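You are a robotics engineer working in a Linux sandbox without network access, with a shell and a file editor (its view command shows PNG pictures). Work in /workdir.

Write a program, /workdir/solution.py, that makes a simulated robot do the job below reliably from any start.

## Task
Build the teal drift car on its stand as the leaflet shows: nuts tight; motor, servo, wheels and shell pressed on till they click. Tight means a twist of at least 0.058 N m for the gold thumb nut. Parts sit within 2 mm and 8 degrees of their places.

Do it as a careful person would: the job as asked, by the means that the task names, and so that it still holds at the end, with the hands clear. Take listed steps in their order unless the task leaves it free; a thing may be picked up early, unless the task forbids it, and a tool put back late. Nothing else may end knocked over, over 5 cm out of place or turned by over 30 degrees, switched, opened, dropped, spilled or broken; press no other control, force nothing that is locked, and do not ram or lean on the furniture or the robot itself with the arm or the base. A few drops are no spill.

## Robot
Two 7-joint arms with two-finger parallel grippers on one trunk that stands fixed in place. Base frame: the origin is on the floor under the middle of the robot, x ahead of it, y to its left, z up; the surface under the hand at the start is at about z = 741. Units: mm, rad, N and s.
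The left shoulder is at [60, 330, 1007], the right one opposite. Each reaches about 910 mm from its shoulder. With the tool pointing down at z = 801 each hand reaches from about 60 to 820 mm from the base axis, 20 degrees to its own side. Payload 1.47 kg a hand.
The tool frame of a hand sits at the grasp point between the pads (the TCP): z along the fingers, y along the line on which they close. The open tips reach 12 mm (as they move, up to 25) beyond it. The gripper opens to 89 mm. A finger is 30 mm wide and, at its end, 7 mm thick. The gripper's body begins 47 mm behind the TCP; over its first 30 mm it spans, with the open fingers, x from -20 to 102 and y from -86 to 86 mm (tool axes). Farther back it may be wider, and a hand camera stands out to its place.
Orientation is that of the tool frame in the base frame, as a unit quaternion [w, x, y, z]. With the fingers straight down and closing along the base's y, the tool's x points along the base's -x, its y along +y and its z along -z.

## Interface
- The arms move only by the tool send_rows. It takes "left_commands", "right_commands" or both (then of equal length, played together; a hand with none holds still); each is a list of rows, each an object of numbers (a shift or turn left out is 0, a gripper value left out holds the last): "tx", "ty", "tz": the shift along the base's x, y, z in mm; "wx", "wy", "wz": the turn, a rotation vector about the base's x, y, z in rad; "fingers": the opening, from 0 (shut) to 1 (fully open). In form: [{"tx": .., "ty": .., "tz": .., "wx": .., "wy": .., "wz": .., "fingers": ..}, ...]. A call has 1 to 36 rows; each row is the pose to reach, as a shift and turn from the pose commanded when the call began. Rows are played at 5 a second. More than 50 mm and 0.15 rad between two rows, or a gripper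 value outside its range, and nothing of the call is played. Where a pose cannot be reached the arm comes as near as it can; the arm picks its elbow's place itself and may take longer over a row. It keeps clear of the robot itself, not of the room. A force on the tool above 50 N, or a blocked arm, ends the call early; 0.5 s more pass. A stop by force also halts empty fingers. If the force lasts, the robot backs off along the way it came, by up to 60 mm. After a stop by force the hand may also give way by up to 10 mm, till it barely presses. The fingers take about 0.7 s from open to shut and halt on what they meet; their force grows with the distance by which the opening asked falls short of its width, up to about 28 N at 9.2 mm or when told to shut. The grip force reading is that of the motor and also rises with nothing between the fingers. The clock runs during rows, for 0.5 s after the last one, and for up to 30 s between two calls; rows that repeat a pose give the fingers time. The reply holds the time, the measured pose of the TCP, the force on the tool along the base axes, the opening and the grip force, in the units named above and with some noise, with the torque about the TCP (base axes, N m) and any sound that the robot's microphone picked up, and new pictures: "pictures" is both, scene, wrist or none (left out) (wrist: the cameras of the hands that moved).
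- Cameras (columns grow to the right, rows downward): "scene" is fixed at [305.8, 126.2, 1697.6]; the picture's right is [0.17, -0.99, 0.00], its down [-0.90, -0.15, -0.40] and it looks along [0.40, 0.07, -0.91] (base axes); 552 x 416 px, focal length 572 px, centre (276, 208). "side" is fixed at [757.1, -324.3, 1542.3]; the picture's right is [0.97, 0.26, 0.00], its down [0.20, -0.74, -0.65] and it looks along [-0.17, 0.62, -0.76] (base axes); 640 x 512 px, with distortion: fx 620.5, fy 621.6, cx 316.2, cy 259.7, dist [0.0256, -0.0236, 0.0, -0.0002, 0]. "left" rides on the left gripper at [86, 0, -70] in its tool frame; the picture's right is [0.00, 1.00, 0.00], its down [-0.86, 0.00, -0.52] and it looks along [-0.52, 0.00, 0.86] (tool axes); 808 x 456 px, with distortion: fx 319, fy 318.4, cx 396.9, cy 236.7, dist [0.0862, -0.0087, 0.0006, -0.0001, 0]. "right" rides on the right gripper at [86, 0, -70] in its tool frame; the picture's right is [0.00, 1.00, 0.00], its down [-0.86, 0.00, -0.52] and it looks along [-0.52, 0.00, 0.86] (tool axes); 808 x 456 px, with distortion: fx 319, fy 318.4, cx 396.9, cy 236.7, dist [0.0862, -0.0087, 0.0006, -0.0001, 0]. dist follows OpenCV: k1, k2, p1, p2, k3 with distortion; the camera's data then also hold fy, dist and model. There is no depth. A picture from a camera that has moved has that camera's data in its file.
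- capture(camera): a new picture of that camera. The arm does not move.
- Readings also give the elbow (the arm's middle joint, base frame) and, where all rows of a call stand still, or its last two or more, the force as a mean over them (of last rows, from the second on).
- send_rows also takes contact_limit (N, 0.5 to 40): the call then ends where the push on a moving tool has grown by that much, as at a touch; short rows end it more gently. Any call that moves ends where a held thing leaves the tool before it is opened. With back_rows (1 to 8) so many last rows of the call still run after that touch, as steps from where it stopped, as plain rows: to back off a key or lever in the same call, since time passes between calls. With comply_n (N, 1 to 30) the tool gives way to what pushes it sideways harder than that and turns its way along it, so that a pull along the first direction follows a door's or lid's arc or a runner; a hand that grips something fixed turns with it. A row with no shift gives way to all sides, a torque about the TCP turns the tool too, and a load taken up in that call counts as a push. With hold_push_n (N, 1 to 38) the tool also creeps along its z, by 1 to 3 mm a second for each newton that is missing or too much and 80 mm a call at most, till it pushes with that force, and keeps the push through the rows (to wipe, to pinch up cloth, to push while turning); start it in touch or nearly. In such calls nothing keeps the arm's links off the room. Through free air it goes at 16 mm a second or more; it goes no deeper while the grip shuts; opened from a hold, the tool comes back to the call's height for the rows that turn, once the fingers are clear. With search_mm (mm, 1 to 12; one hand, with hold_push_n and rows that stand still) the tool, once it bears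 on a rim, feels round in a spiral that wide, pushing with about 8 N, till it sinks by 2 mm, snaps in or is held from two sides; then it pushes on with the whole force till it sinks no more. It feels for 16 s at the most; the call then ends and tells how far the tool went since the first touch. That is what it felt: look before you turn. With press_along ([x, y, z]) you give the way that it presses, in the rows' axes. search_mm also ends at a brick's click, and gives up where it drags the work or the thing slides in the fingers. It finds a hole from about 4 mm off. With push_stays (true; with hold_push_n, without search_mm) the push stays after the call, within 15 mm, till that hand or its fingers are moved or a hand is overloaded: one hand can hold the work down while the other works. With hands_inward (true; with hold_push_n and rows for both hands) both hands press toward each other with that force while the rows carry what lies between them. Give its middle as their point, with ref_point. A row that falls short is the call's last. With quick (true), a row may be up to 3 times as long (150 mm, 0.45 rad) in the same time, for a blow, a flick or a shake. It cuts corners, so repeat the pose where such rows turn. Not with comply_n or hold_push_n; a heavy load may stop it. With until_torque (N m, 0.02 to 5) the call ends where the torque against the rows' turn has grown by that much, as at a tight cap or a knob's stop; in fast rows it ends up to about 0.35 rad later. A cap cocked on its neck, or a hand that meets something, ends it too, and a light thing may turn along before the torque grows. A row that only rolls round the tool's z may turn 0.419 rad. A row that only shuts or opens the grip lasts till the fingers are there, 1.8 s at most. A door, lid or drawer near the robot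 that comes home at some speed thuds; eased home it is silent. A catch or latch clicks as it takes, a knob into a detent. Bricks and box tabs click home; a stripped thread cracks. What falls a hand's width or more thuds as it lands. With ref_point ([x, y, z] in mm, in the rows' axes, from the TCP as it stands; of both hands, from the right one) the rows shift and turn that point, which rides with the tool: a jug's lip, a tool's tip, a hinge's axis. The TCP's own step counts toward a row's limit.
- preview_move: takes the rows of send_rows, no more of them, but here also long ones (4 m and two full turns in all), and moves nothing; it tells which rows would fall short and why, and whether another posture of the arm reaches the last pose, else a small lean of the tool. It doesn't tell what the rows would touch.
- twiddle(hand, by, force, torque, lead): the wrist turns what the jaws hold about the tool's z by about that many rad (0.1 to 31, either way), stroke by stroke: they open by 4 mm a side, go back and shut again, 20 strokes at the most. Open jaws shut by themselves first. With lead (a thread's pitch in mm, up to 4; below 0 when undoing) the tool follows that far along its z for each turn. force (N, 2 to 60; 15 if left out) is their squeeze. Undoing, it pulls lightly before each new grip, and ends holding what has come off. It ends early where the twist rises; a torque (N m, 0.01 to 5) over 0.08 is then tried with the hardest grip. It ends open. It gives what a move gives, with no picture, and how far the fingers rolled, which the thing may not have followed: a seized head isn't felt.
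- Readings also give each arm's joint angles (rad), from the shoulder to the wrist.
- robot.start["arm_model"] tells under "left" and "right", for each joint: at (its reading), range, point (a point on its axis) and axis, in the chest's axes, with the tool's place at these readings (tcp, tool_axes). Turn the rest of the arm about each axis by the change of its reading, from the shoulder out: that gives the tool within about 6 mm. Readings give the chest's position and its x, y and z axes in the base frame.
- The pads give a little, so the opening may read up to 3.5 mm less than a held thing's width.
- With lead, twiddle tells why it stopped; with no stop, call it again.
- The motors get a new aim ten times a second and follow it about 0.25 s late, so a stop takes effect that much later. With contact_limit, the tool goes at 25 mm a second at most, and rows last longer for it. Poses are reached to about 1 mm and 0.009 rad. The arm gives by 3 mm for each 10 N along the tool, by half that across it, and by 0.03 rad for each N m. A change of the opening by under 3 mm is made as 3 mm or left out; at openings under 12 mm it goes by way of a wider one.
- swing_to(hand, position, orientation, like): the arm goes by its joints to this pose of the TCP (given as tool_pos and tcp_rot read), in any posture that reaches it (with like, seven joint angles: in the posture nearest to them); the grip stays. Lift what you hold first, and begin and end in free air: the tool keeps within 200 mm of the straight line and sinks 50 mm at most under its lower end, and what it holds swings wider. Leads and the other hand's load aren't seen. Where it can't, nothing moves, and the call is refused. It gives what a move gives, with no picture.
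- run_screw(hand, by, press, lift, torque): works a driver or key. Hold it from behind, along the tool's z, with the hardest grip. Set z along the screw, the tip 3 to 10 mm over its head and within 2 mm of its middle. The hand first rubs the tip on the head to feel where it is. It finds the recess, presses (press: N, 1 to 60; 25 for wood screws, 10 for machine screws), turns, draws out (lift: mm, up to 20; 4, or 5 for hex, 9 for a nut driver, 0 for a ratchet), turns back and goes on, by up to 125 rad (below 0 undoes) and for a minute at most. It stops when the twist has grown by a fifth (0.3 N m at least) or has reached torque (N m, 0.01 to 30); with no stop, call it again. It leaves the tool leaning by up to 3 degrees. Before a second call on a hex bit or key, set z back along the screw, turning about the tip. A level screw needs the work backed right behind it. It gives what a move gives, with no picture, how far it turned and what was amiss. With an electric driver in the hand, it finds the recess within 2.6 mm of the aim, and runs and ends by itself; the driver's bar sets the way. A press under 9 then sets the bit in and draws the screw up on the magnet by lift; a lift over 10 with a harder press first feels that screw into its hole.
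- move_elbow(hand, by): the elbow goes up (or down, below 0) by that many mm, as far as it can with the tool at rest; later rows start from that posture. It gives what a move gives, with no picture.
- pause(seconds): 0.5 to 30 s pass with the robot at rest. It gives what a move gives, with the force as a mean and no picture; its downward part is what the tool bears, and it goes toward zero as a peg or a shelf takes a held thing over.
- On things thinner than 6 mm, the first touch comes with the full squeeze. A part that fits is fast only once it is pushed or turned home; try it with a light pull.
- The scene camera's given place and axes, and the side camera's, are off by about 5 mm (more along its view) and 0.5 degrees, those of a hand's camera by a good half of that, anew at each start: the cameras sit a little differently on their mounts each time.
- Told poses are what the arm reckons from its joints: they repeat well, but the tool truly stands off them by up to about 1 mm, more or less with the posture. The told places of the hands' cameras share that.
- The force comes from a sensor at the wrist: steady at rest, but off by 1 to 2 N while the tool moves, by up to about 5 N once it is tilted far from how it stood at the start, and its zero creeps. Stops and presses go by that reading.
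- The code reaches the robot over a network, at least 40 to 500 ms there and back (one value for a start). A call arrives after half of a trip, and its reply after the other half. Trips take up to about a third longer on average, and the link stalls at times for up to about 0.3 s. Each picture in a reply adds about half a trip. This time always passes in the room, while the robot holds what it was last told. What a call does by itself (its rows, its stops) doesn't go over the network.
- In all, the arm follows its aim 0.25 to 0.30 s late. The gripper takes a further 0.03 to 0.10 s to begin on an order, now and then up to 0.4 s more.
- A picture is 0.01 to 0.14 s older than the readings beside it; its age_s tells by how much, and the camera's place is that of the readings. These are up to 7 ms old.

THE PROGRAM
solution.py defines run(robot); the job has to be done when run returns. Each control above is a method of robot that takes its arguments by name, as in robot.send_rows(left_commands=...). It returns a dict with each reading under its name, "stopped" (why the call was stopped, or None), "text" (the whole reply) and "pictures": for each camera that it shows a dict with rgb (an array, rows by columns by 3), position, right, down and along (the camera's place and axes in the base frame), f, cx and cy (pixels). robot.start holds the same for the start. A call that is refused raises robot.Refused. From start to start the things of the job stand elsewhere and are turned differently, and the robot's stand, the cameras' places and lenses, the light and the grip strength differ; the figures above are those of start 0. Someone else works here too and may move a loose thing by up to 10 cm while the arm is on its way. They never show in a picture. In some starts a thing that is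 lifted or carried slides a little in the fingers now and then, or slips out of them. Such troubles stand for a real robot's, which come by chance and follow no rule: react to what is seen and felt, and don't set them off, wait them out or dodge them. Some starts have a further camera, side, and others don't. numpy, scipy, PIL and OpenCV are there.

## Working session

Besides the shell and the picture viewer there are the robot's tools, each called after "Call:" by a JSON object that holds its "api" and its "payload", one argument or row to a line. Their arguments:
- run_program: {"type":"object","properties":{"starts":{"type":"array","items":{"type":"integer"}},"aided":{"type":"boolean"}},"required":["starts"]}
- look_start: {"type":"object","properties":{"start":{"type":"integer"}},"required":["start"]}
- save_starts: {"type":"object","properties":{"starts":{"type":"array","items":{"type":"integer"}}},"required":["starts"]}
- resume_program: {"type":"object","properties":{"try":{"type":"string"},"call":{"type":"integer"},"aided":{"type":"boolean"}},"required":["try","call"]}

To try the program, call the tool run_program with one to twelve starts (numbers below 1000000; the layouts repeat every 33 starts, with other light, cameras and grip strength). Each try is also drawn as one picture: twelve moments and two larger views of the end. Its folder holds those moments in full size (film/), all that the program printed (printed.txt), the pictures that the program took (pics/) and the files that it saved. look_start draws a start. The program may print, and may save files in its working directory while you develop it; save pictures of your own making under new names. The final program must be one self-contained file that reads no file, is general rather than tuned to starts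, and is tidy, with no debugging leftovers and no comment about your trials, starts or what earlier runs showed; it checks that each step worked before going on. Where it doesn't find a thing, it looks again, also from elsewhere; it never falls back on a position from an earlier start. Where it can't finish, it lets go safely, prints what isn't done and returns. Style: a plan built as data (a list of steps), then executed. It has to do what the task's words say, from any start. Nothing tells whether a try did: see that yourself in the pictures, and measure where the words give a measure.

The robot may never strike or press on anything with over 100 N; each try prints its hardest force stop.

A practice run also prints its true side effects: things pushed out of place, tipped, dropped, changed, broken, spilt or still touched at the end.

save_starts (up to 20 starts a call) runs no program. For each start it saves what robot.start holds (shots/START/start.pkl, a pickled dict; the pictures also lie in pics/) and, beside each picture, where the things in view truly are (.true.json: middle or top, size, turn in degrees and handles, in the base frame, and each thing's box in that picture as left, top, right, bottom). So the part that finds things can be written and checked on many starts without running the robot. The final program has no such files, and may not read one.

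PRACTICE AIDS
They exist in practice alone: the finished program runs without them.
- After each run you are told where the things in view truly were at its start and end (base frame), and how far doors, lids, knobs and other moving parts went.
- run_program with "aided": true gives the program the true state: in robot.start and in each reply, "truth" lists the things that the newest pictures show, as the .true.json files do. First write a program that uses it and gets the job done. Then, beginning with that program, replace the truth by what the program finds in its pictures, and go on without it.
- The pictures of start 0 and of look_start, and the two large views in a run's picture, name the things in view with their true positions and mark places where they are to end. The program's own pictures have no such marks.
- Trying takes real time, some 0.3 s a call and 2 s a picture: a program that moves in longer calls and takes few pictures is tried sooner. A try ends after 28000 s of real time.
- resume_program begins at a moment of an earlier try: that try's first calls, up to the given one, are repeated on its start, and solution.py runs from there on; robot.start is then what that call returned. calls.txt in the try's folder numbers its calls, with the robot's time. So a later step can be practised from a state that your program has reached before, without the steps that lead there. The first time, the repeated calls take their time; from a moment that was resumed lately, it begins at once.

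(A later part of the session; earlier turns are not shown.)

Call:
{"api": "run_program", "payload": {
  "starts": [13,14,17,19,23,35,36,37,43,44,57],
  "aided": true
}}

```text
start 13: the program ran to its end; ended at 1101 s after 537 calls; force stops 0; side effects: none; picture: runs/023_start13/film.png
truly, at the start (base frame, mm): green speed controller middle [712.0, 328.0, 747.0], turned -93.0 degrees; yellow battery middle [719.0, 387.0, 747.0], turned 95.0 degrees; pink foam bumper middle [788.0, 212.0, 747.0], turned 34.0 degrees; red top deck middle [695.0, -3.0, 754.0], turned -86.0 degrees; orange kit motor middle [778.0, 125.0, 750.0], turned -46.0 degrees; blue steering servo middle [801.0, 276.0, 749.0], turned -127.0 degrees; gold thumb nut middle [819.0, 128.0, 748.0], turned 144.0 degrees; gold thumb nut middle [555.0, -3.0, 748.0], turned 117.0 degrees; white-spoked kit wheel middle [684.0, 234.0, 758.0], turned -30.0 degrees; white-spoked kit wheel middle [722.0, 212.0, 758.0], turned -30.0 degrees; white-spoked kit wheel middle [686.0, 68.0, 758.0], turned 167.0 degrees; white-spoked kit wheel middle [729.0, 58.0, 758.0], turned 167.0 degrees; teal body shell middle [710.0, -125.0, 764.0], turned -39.0 degrees; kit chassis middle [655.0, 125.0, 810.0], turned -90.0 degrees; wheel rack middle [702.0, 223.0, 746.0], turned -120.0 degrees; wheel rack middle [707.0, 63.0, 746.0], turned -103.0 degrees
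truly, at the end (base frame, mm): green speed controller middle [669.0, 126.0, 804.0], turned -89.0 degrees; yellow battery middle [650.0, 125.0, 804.0], turned 91.0 degrees; pink foam bumper middle [588.0, 124.0, 804.0], turned -90.0 degrees; red top deck middle [660.0, 126.0, 812.0], turned 91.0 degrees; orange kit motor middle [718.0, 124.0, 807.0], turned -89.0 degrees; blue steering servo middle [623.0, 125.0, 806.0], turned -89.0 degrees; gold thumb nut middle [683.0, 126.0, 819.0], turned 138.0 degrees; gold thumb nut middle [636.0, 125.0, 819.0], turned 65.0 degrees; white-spoked kit wheel middle [610.0, 98.0, 806.0], turned 1.0 degrees; white-spoked kit wheel middle [700.0, 152.0, 806.0], turned 1.0 degrees; white-spoked kit wheel middle [609.0, 151.0, 806.0], turned 1.0 degrees; white-spoked kit wheel middle [701.0, 100.0, 806.0], turned -179.0 degrees; teal body shell middle [654.0, 125.0, 823.0], turned -90.0 degrees; red start lamp middle [608.0, -310.0, 755.0], turned -84.0 degrees; kit chassis middle [655.0, 125.0, 810.0], turned -89.0 degrees; striped barrier middle [695.0, -375.0, 757.0], turned -93.0 degrees

start 14: the program ran to its end; ended at 1786 s after 893 calls; force stops 0; side effects: none; picture: runs/023_start14/film.png
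truly, at the start (base frame, mm): green speed controller middle [713.0, 78.0, 747.0], turned 17.0 degrees; yellow battery middle [669.0, -9.0, 747.0], turned -107.0 degrees; pink foam bumper middle [491.0, 303.0, 747.0], turned -118.0 degrees; red top deck middle [774.0, 22.0, 754.0], turned -99.0 degrees; orange kit motor middle [725.0, 340.0, 750.0], turned 5.0 degrees; blue steering servo middle [800.0, 99.0, 749.0], turned 104.0 degrees; gold thumb nut middle [777.0, 217.0, 748.0], turned 124.0 degrees; gold thumb nut middle [677.0, -98.0, 748.0], turned -75.0 degrees; white-spoked kit wheel middle [575.0, 261.0, 758.0], turned -17.0 degrees; white-spoked kit wheel middle [617.0, 248.0, 758.0], turned -17.0 degrees; white-spoked kit wheel middle [537.0, 26.0, 758.0], turned -169.0 degrees; white-spoked kit wheel middle [580.0, 34.0, 758.0], turned -169.0 degrees; teal body shell middle [756.0, -134.0, 764.0], turned 19.0 degrees; wheel rack middle [596.0, 255.0, 746.0], turned -107.0 degrees; kit chassis middle [655.0, 125.0, 810.0], turned -90.0 degrees; wheel rack middle [558.0, 30.0, 746.0], turned -79.0 degrees
truly, at the end (base frame, mm): green speed controller middle [669.0, 126.0, 804.0], turned 91.0 degrees; yellow battery middle [650.0, 125.0, 804.0], turned -89.0 degrees; pink foam bumper middle [588.0, 124.0, 804.0], turned -89.0 degrees; red top deck middle [660.0, 125.0, 812.0], turned -89.0 degrees; orange kit motor middle [718.0, 124.0, 807.0], turned -89.0 degrees; blue steering servo middle [623.0, 125.0, 806.0], turned -89.0 degrees; gold thumb nut middle [636.0, 125.0, 819.0], turned 16.0 degrees; gold thumb nut middle [483.0, -181.0, 746.0], turned -11.0 degrees; white-spoked kit wheel middle [575.0, 261.0, 758.0], turned -17.0 degrees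; white-spoked kit wheel middle [617.0, 248.0, 758.0], turned -17.0 degrees; white-spoked kit wheel middle [537.0, 26.0, 758.0], turned -169.0 degrees; white-spoked kit wheel middle [580.0, 34.0, 758.0], turned -169.0 degrees; teal body shell middle [756.0, -134.0, 764.0], turned 19.0 degrees; wheel rack middle [596.0, 255.0, 746.0], turned -107.0 degrees; kit chassis middle [655.0, 125.0, 810.0], turned -89.0 degrees; striped barrier middle [695.0, -375.0, 757.0], turned -93.0 degrees
tighten the rear nut: the part slipped out of the fingers
tighten the rear nut: the nut cannot be taken
tighten the rear nut: the fingers missed the nut
tighten the rear nut: the part slipped out of the fingers
tighten the rear nut: the nut cannot be taken
tighten the rear nut: the part slipped out of the fingers
tighten the rear nut: the fingers missed the nut
tighten the rear nut: the fingers missed the nut
not done: tighten the rear nut
not done: press the front right wheel on
not done: press the rear right wheel on
not done: press the front left wheel on
not done: press the rear left wheel on
not done: press the shell on

start 17: the program ran to its end; ended at 1338 s after 634 calls; force stops 0; side effects: none; picture: runs/023_start17/film.png
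truly, at the start (base frame, mm): green speed controller middle [650.0, 43.0, 747.0], turned 178.0 degrees; yellow battery middle [658.0, 193.0, 747.0], turned 139.0 degrees; pink foam bumper middle [781.0, -41.0, 747.0], turned -154.0 degrees; red top deck middle [718.0, 2.0, 754.0], turned -98.0 degrees; orange kit motor middle [581.0, 328.0, 750.0], turned 112.0 degrees; blue steering servo middle [570.0, 138.0, 749.0], turned 110.0 degrees; gold thumb nut middle [787.0, -96.0, 748.0], turned 45.0 degrees; gold thumb nut middle [767.0, 169.0, 748.0], turned -77.0 degrees; white-spoked kit wheel middle [538.0, 201.0, 758.0], turned -4.0 degrees; white-spoked kit wheel middle [581.0, 198.0, 758.0], turned -4.0 degrees; white-spoked kit wheel middle [541.0, 31.0, 758.0], turned 165.0 degrees; white-spoked kit wheel middle [584.0, 19.0, 758.0], turned 165.0 degrees; teal body shell middle [627.0, -106.0, 764.0], turned -108.0 degrees; green start lamp middle [540.0, -340.0, 755.0], turned -81.0 degrees; red start lamp middle [608.0, -310.0, 755.0], turned -84.0 degrees; wheel rack middle [562.0, 25.0, 746.0], turned -105.0 degrees
truly, at the end (base frame, mm): green speed controller middle [668.0, 125.0, 804.0], turned -90.0 degrees; yellow battery middle [649.0, 125.0, 804.0], turned -90.0 degrees; pink foam bumper middle [588.0, 125.0, 804.0], turned 90.0 degrees; red top deck middle [660.0, 125.0, 812.0], turned -90.0 degrees; orange kit motor middle [718.0, 123.0, 807.0], turned -90.0 degrees; blue steering servo middle [623.0, 125.0, 806.0], turned -90.0 degrees; gold thumb nut middle [683.0, 125.0, 819.0], turned 30.0 degrees; gold thumb nut middle [636.0, 125.0, 819.0], turned -40.0 degrees; white-spoked kit wheel middle [609.0, 99.0, 806.0], turned 0.0 degrees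; white-spoked kit wheel middle [700.0, 99.0, 806.0], turned 0.0 degrees; white-spoked kit wheel middle [609.0, 151.0, 806.0], turned 0.0 degrees; white-spoked kit wheel middle [700.0, 152.0, 806.0], turned 0.0 degrees; teal body shell middle [654.0, 125.0, 823.0], turned -90.0 degrees; green start lamp middle [540.0, -340.0, 755.0], turned -81.0 degrees; wheel rack middle [559.0, 200.0, 746.0], turned -94.0 degrees; yellow start lamp middle [593.0, -375.0, 755.0], turned -95.0 degrees
press the rear left wheel on: the part slipped out of the fingers

start 19: the program ran to its end; ended at 296 s after 162 calls; force stops 0; side effects: none; picture: runs/023_start19/film.png
truly, at the start (base frame, mm): green speed controller middle [791.0, 112.0, 747.0], turned 20.0 degrees; yellow battery middle [784.0, 198.0, 747.0], turned 104.0 degrees; pink foam bumper middle [717.0, 393.0, 747.0], turned -135.0 degrees; red top deck middle [728.0, -15.0, 754.0], turned -77.0 degrees; orange kit motor middle [544.0, 370.0, 750.0], turned -161.0 degrees; blue steering servo middle [735.0, 142.0, 749.0], turned 6.0 degrees; gold thumb nut middle [685.0, -194.0, 748.0], turned -18.0 degrees; gold thumb nut middle [605.0, 76.0, 748.0], turned -16.0 degrees; white-spoked kit wheel middle [612.0, 266.0, 758.0], turned -32.0 degrees; white-spoked kit wheel middle [649.0, 243.0, 758.0], turned -32.0 degrees; white-spoked kit wheel middle [599.0, -14.0, 758.0], turned 176.0 degrees; white-spoked kit wheel middle [643.0, -16.0, 758.0], turned 176.0 degrees; teal body shell middle [671.0, -123.0, 764.0], turned -97.0 degrees; kit chassis middle [655.0, 125.0, 810.0], turned -90.0 degrees; wheel rack middle [630.0, 255.0, 746.0], turned -122.0 degrees; green start lamp middle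 [540.0, -340.0, 755.0], turned -81.0 degrees
truly, at the end (base frame, mm): green speed controller middle [791.0, 112.0, 747.0], turned 20.0 degrees; yellow battery middle [784.0, 198.0, 747.0], turned 104.0 degrees; pink foam bumper middle [717.0, 393.0, 747.0], turned -135.0 degrees; red top deck middle [728.0, -15.0, 754.0], turned -77.0 degrees; orange kit motor middle [718.0, 123.0, 807.0], turned -90.0 degrees; blue steering servo middle [735.0, 142.0, 749.0], turned 6.0 degrees; gold thumb nut middle [685.0, -194.0, 748.0], turned -18.0 degrees; gold thumb nut middle [605.0, 76.0, 748.0], turned -16.0 degrees; white-spoked kit wheel middle [612.0, 266.0, 758.0], turned -32.0 degrees; white-spoked kit wheel middle [649.0, 243.0, 758.0], turned -32.0 degrees; white-spoked kit wheel middle [599.0, -14.0, 758.0], turned 176.0 degrees; white-spoked kit wheel middle [643.0, -16.0, 758.0], turned 176.0 degrees; teal body shell middle [671.0, -123.0, 764.0], turned -97.0 degrees; green start lamp middle [540.0, -340.0, 755.0], turned -81.0 degrees; yellow start lamp middle [593.0, -375.0, 755.0], turned -95.0 degrees; red start lamp middle [608.0, -310.0, 755.0], turned -84.0 degrees
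press the motor in: the motor is not where it was
press the servo in: the servo cannot be taken
press the servo in: the servo cannot be taken
press the servo in: the servo cannot be taken
press the servo in: the servo cannot be taken
press the servo in: the servo cannot be taken
press the servo in: the servo cannot be taken
press the servo in: the servo cannot be taken
press the servo in: the servo cannot be taken
not done: press the servo in
not done: set the speed controller in
not done: set the battery in
not done: set the bumper on its pins
not done: set the top deck on its studs
not done: tighten the front nut
not done: tighten the rear nut
not done: press the front right wheel on
not done: press the rear right wheel on
not done: press the front left wheel on
not done: press the rear left wheel on
not done: press the shell on

start 23: the program ran to its end; ended at 510 s after 266 calls; force stops 0; side effects: none; picture: runs/023_start23/film.png
truly, at the start (base frame, mm): green speed controller middle [689.0, 373.0, 747.0], turned -81.0 degrees; yellow battery middle [523.0, 361.0, 747.0], turned -26.0 degrees; pink foam bumper middle [733.0, 100.0, 747.0], turned 62.0 degrees; red top deck middle [737.0, -39.0, 754.0], turned -83.0 degrees; orange kit motor middle [735.0, 198.0, 750.0], turned 51.0 degrees; blue steering servo middle [787.0, 94.0, 749.0], turned -169.0 degrees; gold thumb nut middle [710.0, 242.0, 748.0], turned -131.0 degrees; gold thumb nut middle [753.0, -89.0, 748.0], turned 47.0 degrees; white-spoked kit wheel middle [579.0, 220.0, 758.0], turned 17.0 degrees; white-spoked kit wheel middle [621.0, 233.0, 758.0], turned 17.0 degrees; white-spoked kit wheel middle [580.0, 24.0, 758.0], turned -163.0 degrees; white-spoked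 kit wheel middle [622.0, 36.0, 758.0], turned -163.0 degrees; teal body shell middle [566.0, -125.0, 764.0], turned 147.0 degrees; wheel rack middle [599.0, 226.0, 746.0], turned -73.0 degrees; kit chassis middle [655.0, 125.0, 810.0], turned -90.0 degrees; wheel rack middle [601.0, 30.0, 746.0], turned -73.0 degrees
truly, at the end (base frame, mm): green speed controller middle [668.0, 125.0, 804.0], turned -90.0 degrees; yellow battery middle [650.0, 126.0, 804.0], turned 90.0 degrees; pink foam bumper middle [733.0, 100.0, 747.0], turned 62.0 degrees; red top deck middle [737.0, -39.0, 754.0], turned -83.0 degrees; orange kit motor middle [718.0, 123.0, 807.0], turned -90.0 degrees; blue steering servo middle [623.0, 126.0, 806.0], turned -90.0 degrees; gold thumb nut middle [710.0, 242.0, 748.0], turned -131.0 degrees; gold thumb nut middle [753.0, -89.0, 748.0], turned 47.0 degrees; white-spoked kit wheel middle [579.0, 220.0, 758.0], turned 17.0 degrees; white-spoked kit wheel middle [621.0, 233.0, 758.0], turned 17.0 degrees; white-spoked kit wheel middle [580.0, 24.0, 758.0], turned -163.0 degrees; white-spoked kit wheel middle [622.0, 36.0, 758.0], turned -163.0 degrees; teal body shell middle [566.0, -125.0, 764.0], turned 147.0 degrees; green start lamp middle [540.0, -340.0, 755.0], turned -81.0 degrees; wheel rack middle [599.0, 226.0, 746.0], turned -73.0 degrees; red start lamp middle [608.0, -310.0, 755.0], turned -84.0 degrees
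set the bumper on its pins: the bumper cannot be taken
set the bumper on its pins: the bumper cannot be taken
set the bumper on its pins: the bumper cannot be taken
set the bumper on its pins: the bumper cannot be taken
set the bumper on its pins: the bumper cannot be taken
set the bumper on its pins: the bumper cannot be taken
set the bumper on its pins: the bumper cannot be taken
set the bumper on its pins: the bumper cannot be taken
not done: set the bumper on its pins
not done: set the top deck on its studs
not done: tighten the front nut
not done: tighten the rear nut
not done: press the front right wheel on
not done: press the rear right wheel on
not done: press the front left wheel on
not done: press the rear left wheel on
not done: press the shell on

start 35: the program ran to its end; ended at 1078 s after 524 calls; force stops 0; side effects: none; picture: runs/023_start35/film.png
truly, at the start (base frame, mm): green speed controller middle [432.0, 151.0, 745.0], turned -16.0 degrees; yellow battery middle [513.0, 243.0, 747.0], turned -62.0 degrees; pink foam bumper middle [765.0, 465.0, 747.0], turned -36.0 degrees; red top deck middle [680.0, 72.0, 754.0], turned -120.0 degrees; orange kit motor middle [550.0, 140.0, 750.0], turned -116.0 degrees; blue steering servo middle [664.0, 284.0, 749.0], turned 61.0 degrees; gold thumb nut middle [759.0, 369.0, 748.0], turned 22.0 degrees; gold thumb nut middle [448.0, -12.0, 746.0], turned 179.0 degrees; white-spoked kit wheel middle [563.0, 344.0, 758.0], turned -12.0 degrees; white-spoked kit wheel middle [606.0, 335.0, 758.0], turned -12.0 degrees; white-spoked kit wheel middle [590.0, 13.0, 758.0], turned -176.0 degrees; white-spoked kit wheel middle [634.0, 15.0, 758.0], turned -176.0 degrees; teal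 body shell middle [779.0, 236.0, 764.0], turned 178.0 degrees; wheel rack middle [611.0, 14.0, 746.0], turned -86.0 degrees; kit chassis middle [656.0, 175.0, 810.0], turned -90.0 degrees; deck rest middle [680.0, 72.0, 747.0], turned -120.0 degrees
truly, at the end (base frame, mm): green speed controller middle [669.0, 175.0, 804.0], turned 89.0 degrees; yellow battery middle [650.0, 175.0, 804.0], turned 89.0 degrees; pink foam bumper middle [588.0, 176.0, 804.0], turned 90.0 degrees; red top deck middle [660.0, 175.0, 812.0], turned -91.0 degrees; orange kit motor middle [718.0, 172.0, 807.0], turned -91.0 degrees; blue steering servo middle [624.0, 176.0, 806.0], turned -91.0 degrees; gold thumb nut middle [637.0, 175.0, 823.0], turned 35.0 degrees; gold thumb nut middle [683.0, 175.0, 823.0], turned -17.0 degrees; white-spoked kit wheel middle [610.0, 202.0, 806.0], turned 179.0 degrees; white-spoked kit wheel middle [610.0, 349.0, 752.0], turned 70.0 degrees; white-spoked kit wheel middle [701.0, 201.0, 806.0], turned -1.0 degrees; white-spoked kit wheel middle [609.0, 148.0, 806.0], turned 4.0 degrees; teal body shell middle [779.0, 236.0, 764.0], turned 178.0 degrees; green start lamp middle [540.0, -290.0, 755.0], turned -81.0 degrees; blue gantry beam middle [552.0, -525.0, 755.0], turned -90.0 degrees; wheel rack middle [585.0, 340.0, 746.0], turned -102.0 degrees
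press the motor in: injected drop
set the speed controller in: injected drop
press the front right wheel on: injected drop
press the rear left wheel on: the wheel cannot be taken
press the rear left wheel on: the wheel cannot be taken
press the rear left wheel on: the wheel cannot be taken
press the rear left wheel on: the wheel cannot be taken
press the rear left wheel on: the wheel cannot be taken
press the rear left wheel on: the wheel cannot be taken
press the rear left wheel on: the wheel cannot be taken
press the rear left wheel on: the wheel cannot be taken
not done: press the rear left wheel on
not done: press the shell on

start 36: the program ran to its end; ended at 1331 s after 661 calls; force stops 0; side effects: none; picture: runs/023_start36/film.png
truly, at the start (base frame, mm): green speed controller middle [790.0, 350.0, 747.0], turned 44.0 degrees; yellow battery middle [731.0, 230.0, 747.0], turned 30.0 degrees; pink foam bumper middle [684.0, 363.0, 747.0], turned 2.0 degrees; red top deck middle [763.0, 13.0, 754.0], turned -80.0 degrees; orange kit motor middle [777.0, 306.0, 750.0], turned 10.0 degrees; blue steering servo middle [709.0, 298.0, 749.0], turned -173.0 degrees; gold thumb nut middle [761.0, 158.0, 748.0], turned 22.0 degrees; gold thumb nut middle [794.0, 112.0, 748.0], turned -16.0 degrees; white-spoked kit wheel middle [536.0, 274.0, 758.0], turned 14.0 degrees; white-spoked kit wheel middle [579.0, 285.0, 758.0], turned 14.0 degrees; white-spoked kit wheel middle [587.0, 73.0, 758.0], turned 147.0 degrees; white-spoked kit wheel middle [623.0, 48.0, 758.0], turned 147.0 degrees; teal body shell middle [601.0, -61.0, 764.0], turned 70.0 degrees; wheel rack middle [605.0, 61.0, 746.0], turned -123.0 degrees; green start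 lamp middle [540.0, -340.0, 755.0], turned -81.0 degrees; red start lamp middle [608.0, -310.0, 755.0], turned -84.0 degrees
truly, at the end (base frame, mm): green speed controller middle [669.0, 125.0, 804.0], turned 88.0 degrees; yellow battery middle [650.0, 125.0, 804.0], turned -91.0 degrees; pink foam bumper middle [588.0, 126.0, 804.0], turned -90.0 degrees; red top deck middle [660.0, 125.0, 812.0], turned -91.0 degrees; orange kit motor middle [718.0, 122.0, 807.0], turned -91.0 degrees; blue steering servo middle [624.0, 126.0, 806.0], turned -91.0 degrees; gold thumb nut middle [683.0, 125.0, 823.0], turned 8.0 degrees; gold thumb nut middle [637.0, 125.0, 823.0], turned 77.0 degrees; white-spoked kit wheel middle [701.0, 151.0, 806.0], turned -1.0 degrees; white-spoked kit wheel middle [609.0, 100.0, 806.0], turned 179.0 degrees; white-spoked kit wheel middle [610.0, 152.0, 806.0], turned 179.0 degrees; white-spoked kit wheel middle [624.0, 65.0, 752.0], turned -132.0 degrees; teal body shell middle [601.0, -61.0, 764.0], turned 70.0 degrees; green start lamp middle [540.0, -340.0, 755.0], turned -81.0 degrees; wheel rack middle [557.0, 279.0, 746.0], turned -76.0 degrees; yellow start lamp middle [593.0, -375.0, 755.0], turned -95.0 degrees
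press the servo in: stopped in row 5 (left hand): the arm was blocked (forearm on something outside)
set the battery in: stopped in row 7 (left hand): the arm was blocked (forearm on something outside)
set the top deck on its studs: injected drop
set the top deck on its studs: the fingers missed the top deck
set the top deck on its studs: the fingers missed the top deck
set the top deck on its studs: the fingers missed the top deck
set the top deck on its studs: the fingers missed the top deck
set the top deck on its studs: the fingers missed the top deck
press the rear right wheel on: injected drop
press the rear left wheel on: the wheel cannot be taken
press the rear left wheel on: the wheel cannot be taken
press the rear left wheel on: the wheel cannot be taken
press the rear left wheel on: the wheel cannot be taken
press the rear left wheel on: the wheel cannot be taken
press the rear left wheel on: the wheel cannot be taken
press the rear left wheel on: the wheel cannot be taken
press the rear left wheel on: the wheel cannot be taken
not done: press the rear left wheel on
not done: press the shell on

start 37: the program ran to its end; ended at 932 s after 560 calls; force stops 0; side effects: none; picture: runs/023_start37/film.png
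truly, at the start (base frame, mm): green speed controller middle [519.0, 103.0, 747.0], turned 11.0 degrees; yellow battery middle [754.0, 68.0, 747.0], turned 42.0 degrees; pink foam bumper middle [566.0, 147.0, 747.0], turned -59.0 degrees; red top deck middle [759.0, -3.0, 754.0], turned -83.0 degrees; orange kit motor middle [627.0, 55.0, 750.0], turned 140.0 degrees; blue steering servo middle [649.0, 169.0, 749.0], turned -167.0 degrees; gold thumb nut middle [653.0, 280.0, 748.0], turned -140.0 degrees; gold thumb nut middle [559.0, 89.0, 748.0], turned 69.0 degrees; white-spoked kit wheel middle [547.0, 232.0, 758.0], turned -5.0 degrees; white-spoked kit wheel middle [591.0, 228.0, 758.0], turned -5.0 degrees; white-spoked kit wheel middle [537.0, -39.0, 758.0], turned -161.0 degrees; white-spoked kit wheel middle [579.0, -24.0, 758.0], turned -161.0 degrees; teal body shell middle [707.0, -75.0, 764.0], turned 84.0 degrees; wheel rack middle [557.0, -32.0, 746.0], turned -71.0 degrees; green start lamp middle [540.0, -340.0, 755.0], turned -81.0 degrees; red start lamp middle [608.0, -310.0, 755.0], turned -84.0 degrees
truly, at the end (base frame, mm): green speed controller middle [668.0, 125.0, 804.0], turned -90.0 degrees; yellow battery middle [650.0, 125.0, 804.0], turned 90.0 degrees; pink foam bumper middle [588.0, 125.0, 804.0], turned 90.0 degrees; red top deck middle [660.0, 126.0, 812.0], turned -89.0 degrees; orange kit motor middle [718.0, 123.0, 807.0], turned -90.0 degrees; blue steering servo middle [623.0, 125.0, 806.0], turned -90.0 degrees; gold thumb nut middle [636.0, 125.0, 823.0], turned -126.0 degrees; gold thumb nut middle [692.0, 124.0, 819.0], turned 110.0 degrees; white-spoked kit wheel middle [547.0, 232.0, 758.0], turned -5.0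 degrees; white-spoked kit wheel middle [591.0, 228.0, 758.0], turned -5.0 degrees; white-spoked kit wheel middle [537.0, -39.0, 758.0], turned -161.0 degrees; white-spoked kit wheel middle [579.0, -24.0, 758.0], turned -161.0 degrees; teal body shell middle [707.0, -75.0, 764.0], turned 84.0 degrees; green start lamp middle [540.0, -340.0, 755.0], turned -81.0 degrees; wheel rack middle [569.0, 230.0, 746.0], turned -95.0 degrees; yellow start lamp middle [593.0, -375.0, 755.0], turned -95.0 degrees
set the speed controller in: injected drop
set the bumper on its pins: injected drop
tighten the front nut: injected drop
tighten the rear nut: the nut does not find its seat
tighten the rear nut: the nut does not sit right
tighten the rear nut: the nut cannot be taken
tighten the rear nut: the nut cannot be taken
tighten the rear nut: the nut cannot be taken
tighten the rear nut: the nut cannot be taken
tighten the rear nut: the nut cannot be taken
tighten the rear nut: the nut cannot be taken
not done: tighten the rear nut
not done: press the front right wheel on
not done: press the rear right wheel on
not done: press the front left wheel on
not done: press the rear left wheel on
not done: press the shell on

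start 43: the program ran to its end; ended at 685 s after 434 calls; force stops 0; side effects: none; picture: runs/023_start43/film.png
truly, at the start (base frame, mm): green speed controller middle [742.0, 143.0, 747.0], turned 83.0 degrees; yellow battery middle [631.0, 383.0, 747.0], turned 174.0 degrees; pink foam bumper middle [726.0, 45.0, 747.0], turned 87.0 degrees; red top deck middle [761.0, -10.0, 754.0], turned -99.0 degrees; orange kit motor middle [432.0, 151.0, 748.0], turned 176.0 degrees; blue steering servo middle [558.0, 120.0, 749.0], turned 171.0 degrees; gold thumb nut middle [755.0, 105.0, 748.0], turned -89.0 degrees; gold thumb nut middle [622.0, -30.0, 748.0], turned 162.0 degrees; white-spoked kit wheel middle [549.0, 277.0, 758.0], turned -14.0 degrees; white-spoked kit wheel middle [591.0, 266.0, 758.0], turned -14.0 degrees; white-spoked kit wheel middle [626.0, 20.0, 758.0], turned -168.0 degrees; white-spoked kit wheel middle [669.0, 30.0, 758.0], turned -168.0 degrees; teal body shell middle [584.0, -143.0, 764.0], turned 95.0 degrees; wheel rack middle [647.0, 25.0, 746.0], turned -78.0 degrees; green start lamp middle [540.0, -340.0, 755.0], turned -81.0 degrees; wheel rack middle [569.0, 271.0, 746.0], turned -104.0 degrees
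truly, at the end (base frame, mm): green speed controller middle [668.0, 125.0, 804.0], turned 89.0 degrees; yellow battery middle [650.0, 126.0, 804.0], turned -90.0 degrees; pink foam bumper middle [587.0, 126.0, 804.0], turned 90.0 degrees; red top deck middle [731.0, -21.0, 751.0], turned -130.0 degrees; orange kit motor middle [718.0, 123.0, 807.0], turned -90.0 degrees; blue steering servo middle [623.0, 125.0, 806.0], turned -90.0 degrees; gold thumb nut middle [755.0, 105.0, 748.0], turned -89.0 degrees; gold thumb nut middle [622.0, -30.0, 748.0], turned 162.0 degrees; white-spoked kit wheel middle [549.0, 277.0, 758.0], turned -14.0 degrees; white-spoked kit wheel middle [591.0, 266.0, 758.0], turned -14.0 degrees; white-spoked kit wheel middle [626.0, 20.0, 758.0], turned -168.0 degrees; white-spoked kit wheel middle [669.0, 30.0, 758.0], turned -168.0 degrees; teal body shell middle [584.0, -143.0, 764.0], turned 95.0 degrees; green start lamp middle [540.0, -340.0, 755.0], turned -81.0 degrees; wheel rack middle [569.0, 271.0, 746.0], turned -104.0 degrees; yellow start lamp middle [593.0, -375.0, 755.0], turned -95.0 degrees
press the motor in: injected drop
set the battery in: injected drop
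set the top deck on its studs: injected drop
set the top deck on its studs: the fingers missed the top deck
set the top deck on its studs: the fingers missed the top deck
set the top deck on its studs: the fingers missed the top deck
set the top deck on its studs: the fingers missed the top deck
set the top deck on its studs: the fingers missed the top deck
set the top deck on its studs: the fingers missed the top deck
set the top deck on its studs: the fingers missed the top deck
not done: set the top deck on its studs
not done: tighten the front nut
not done: tighten the rear nut
not done: press the front right wheel on
not done: press the rear right wheel on
not done: press the front left wheel on
not done: press the rear left wheel on
not done: press the shell on

start 44: the program ran to its end; ended at 53 s after 33 calls; force stops 0; side effects: none; picture: runs/023_start44/film.png
truly, at the start (base frame, mm): green speed controller middle [758.0, 61.0, 747.0], turned -21.0 degrees; yellow battery middle [600.0, 371.0, 747.0], turned -100.0 degrees; pink foam bumper middle [479.0, 281.0, 746.0], turned 136.0 degrees; red top deck middle [783.0, 9.0, 754.0], turned -129.0 degrees; orange kit motor middle [780.0, -96.0, 750.0], turned -135.0 degrees; blue steering servo middle [611.0, 209.0, 749.0], turned 164.0 degrees; gold thumb nut middle [461.0, -6.0, 746.0], turned -99.0 degrees; gold thumb nut middle [721.0, -175.0, 748.0], turned 172.0 degrees; white-spoked kit wheel middle [578.0, 307.0, 758.0], turned -27.0 degrees; white-spoked kit wheel middle [617.0, 288.0, 758.0], turned -27.0 degrees; white-spoked kit wheel middle [586.0, 66.0, 758.0], turned 147.0 degrees; white-spoked kit wheel middle [623.0, 42.0, 758.0], turned 147.0 degrees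; teal body shell middle [615.0, -95.0, 764.0], turned -3.0 degrees; green start lamp middle [540.0, -340.0, 755.0], turned -81.0 degrees; red start lamp middle [608.0, -310.0, 755.0], turned -84.0 degrees; kit chassis middle [655.0, 125.0, 810.0], turned -90.0 degrees
truly, at the end (base frame, mm): green speed controller middle [758.0, 61.0, 747.0], turned -21.0 degrees; yellow battery middle [600.0, 371.0, 747.0], turned -100.0 degrees; pink foam bumper middle [479.0, 281.0, 746.0], turned 136.0 degrees; red top deck middle [783.0, 9.0, 754.0], turned -129.0 degrees; orange kit motor middle [780.0, -96.0, 750.0], turned -135.0 degrees; blue steering servo middle [611.0, 209.0, 749.0], turned 164.0 degrees; gold thumb nut middle [461.0, -6.0, 746.0], turned -99.0 degrees; gold thumb nut middle [721.0, -175.0, 748.0], turned 172.0 degrees; white-spoked kit wheel middle [578.0, 307.0, 758.0], turned -27.0 degrees; white-spoked kit wheel middle [617.0, 288.0, 758.0], turned -27.0 degrees; white-spoked kit wheel middle [586.0, 66.0, 758.0], turned 147.0 degrees; white-spoked kit wheel middle [623.0, 42.0, 758.0], turned 147.0 degrees; teal body shell middle [615.0, -95.0, 764.0], turned -3.0 degrees; green start lamp middle [540.0, -340.0, 755.0], turned -81.0 degrees; yellow start lamp middle [593.0, -375.0, 755.0], turned -95.0 degrees; wheel rack middle [597.0, 298.0, 746.0], turned -117.0 degrees
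press the motor in: no clear way for the arm
press the motor in: no clear way for the arm
press the motor in: no clear way for the arm
press the motor in: no clear way for the arm
press the motor in: no clear way for the arm
press the motor in: no clear way for the arm
press the motor in: no clear way for the arm
press the motor in: no clear way for the arm
not done: press the motor in
not done: press the servo in
not done: set the speed controller in
not done: set the battery in
not done: set the bumper on its pins
not done: set the top deck on its studs
not done: tighten the front nut
not done: tighten the rear nut
not done: press the front right wheel on
not done: press the rear right wheel on
not done: press the front left wheel on
not done: press the rear left wheel on
not done: press the shell on

start 57: the program ran to its end; ended at 884 s after 565 calls; force stops 0; side effects: none; picture: runs/023_start57/film.png
truly, at the start (base frame, mm): green speed controller middle [684.0, 220.0, 747.0], turned 5.0 degrees; yellow battery middle [592.0, 156.0, 747.0], turned -94.0 degrees; pink foam bumper middle [805.0, 302.0, 747.0], turned 117.0 degrees; red top deck middle [770.0, 96.0, 754.0], turned -93.0 degrees; orange kit motor middle [538.0, 188.0, 750.0], turned -35.0 degrees; blue steering servo middle [571.0, 99.0, 749.0], turned -38.0 degrees; gold thumb nut middle [739.0, 255.0, 748.0], turned -179.0 degrees; gold thumb nut middle [636.0, 52.0, 748.0], turned -16.0 degrees; white-spoked kit wheel middle [572.0, 239.0, 758.0], turned 5.0 degrees; white-spoked kit wheel middle [615.0, 243.0, 758.0], turned 5.0 degrees; white-spoked kit wheel middle [630.0, -11.0, 758.0], turned -162.0 degrees; white-spoked kit wheel middle [671.0, 3.0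, 758.0], turned -162.0 degrees; teal body shell middle [583.0, -132.0, 764.0], turned -30.0 degrees; wheel rack middle [593.0, 241.0, 746.0], turned -85.0 degrees; kit chassis middle [655.0, 125.0, 810.0], turned -90.0 degrees
truly, at the end (base frame, mm): green speed controller middle [669.0, 125.0, 804.0], turned -91.0 degrees; yellow battery middle [650.0, 126.0, 804.0], turned -91.0 degrees; pink foam bumper middle [588.0, 127.0, 804.0], turned 89.0 degrees; red top deck middle [660.0, 125.0, 812.0], turned -91.0 degrees; orange kit motor middle [718.0, 122.0, 807.0], turned -91.0 degrees; blue steering servo middle [623.0, 126.0, 806.0], turned -90.0 degrees; gold thumb nut middle [683.0, 125.0, 823.0], turned 106.0 degrees; gold thumb nut middle [636.0, 126.0, 823.0], turned 103.0 degrees; white-spoked kit wheel middle [609.0, 99.0, 806.0], turned -175.0 degrees; white-spoked kit wheel middle [605.0, 257.0, 752.0], turned 99.0 degrees; white-spoked kit wheel middle [610.0, 152.0, 806.0], turned -1.0 degrees; white-spoked kit wheel middle [701.0, 151.0, 806.0], turned -1.0 degrees; teal body shell middle [583.0, -132.0, 764.0], turned -30.0 degrees; green start lamp middle [540.0, -340.0, 755.0], turned -81.0 degrees; yellow start lamp middle [593.0, -375.0, 755.0], turned -95.0 degrees; wheel rack middle [594.0, 241.0, 746.0], turned -85.0 degrees
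press the servo in: the servo is not where it was
set the speed controller in: injected drop
set the bumper on its pins: injected drop
press the rear right wheel on: injected drop
press the rear left wheel on: injected drop
press the rear left wheel on: the wheel cannot be taken
press the rear left wheel on: the wheel cannot be taken
press the rear left wheel on: the wheel cannot be taken
press the rear left wheel on: the wheel cannot be taken
press the rear left wheel on: the wheel cannot be taken
press the rear left wheel on: the wheel cannot be taken
press the rear left wheel on: the wheel cannot be taken
not done: press the rear left wheel on
not done: press the shell on
```

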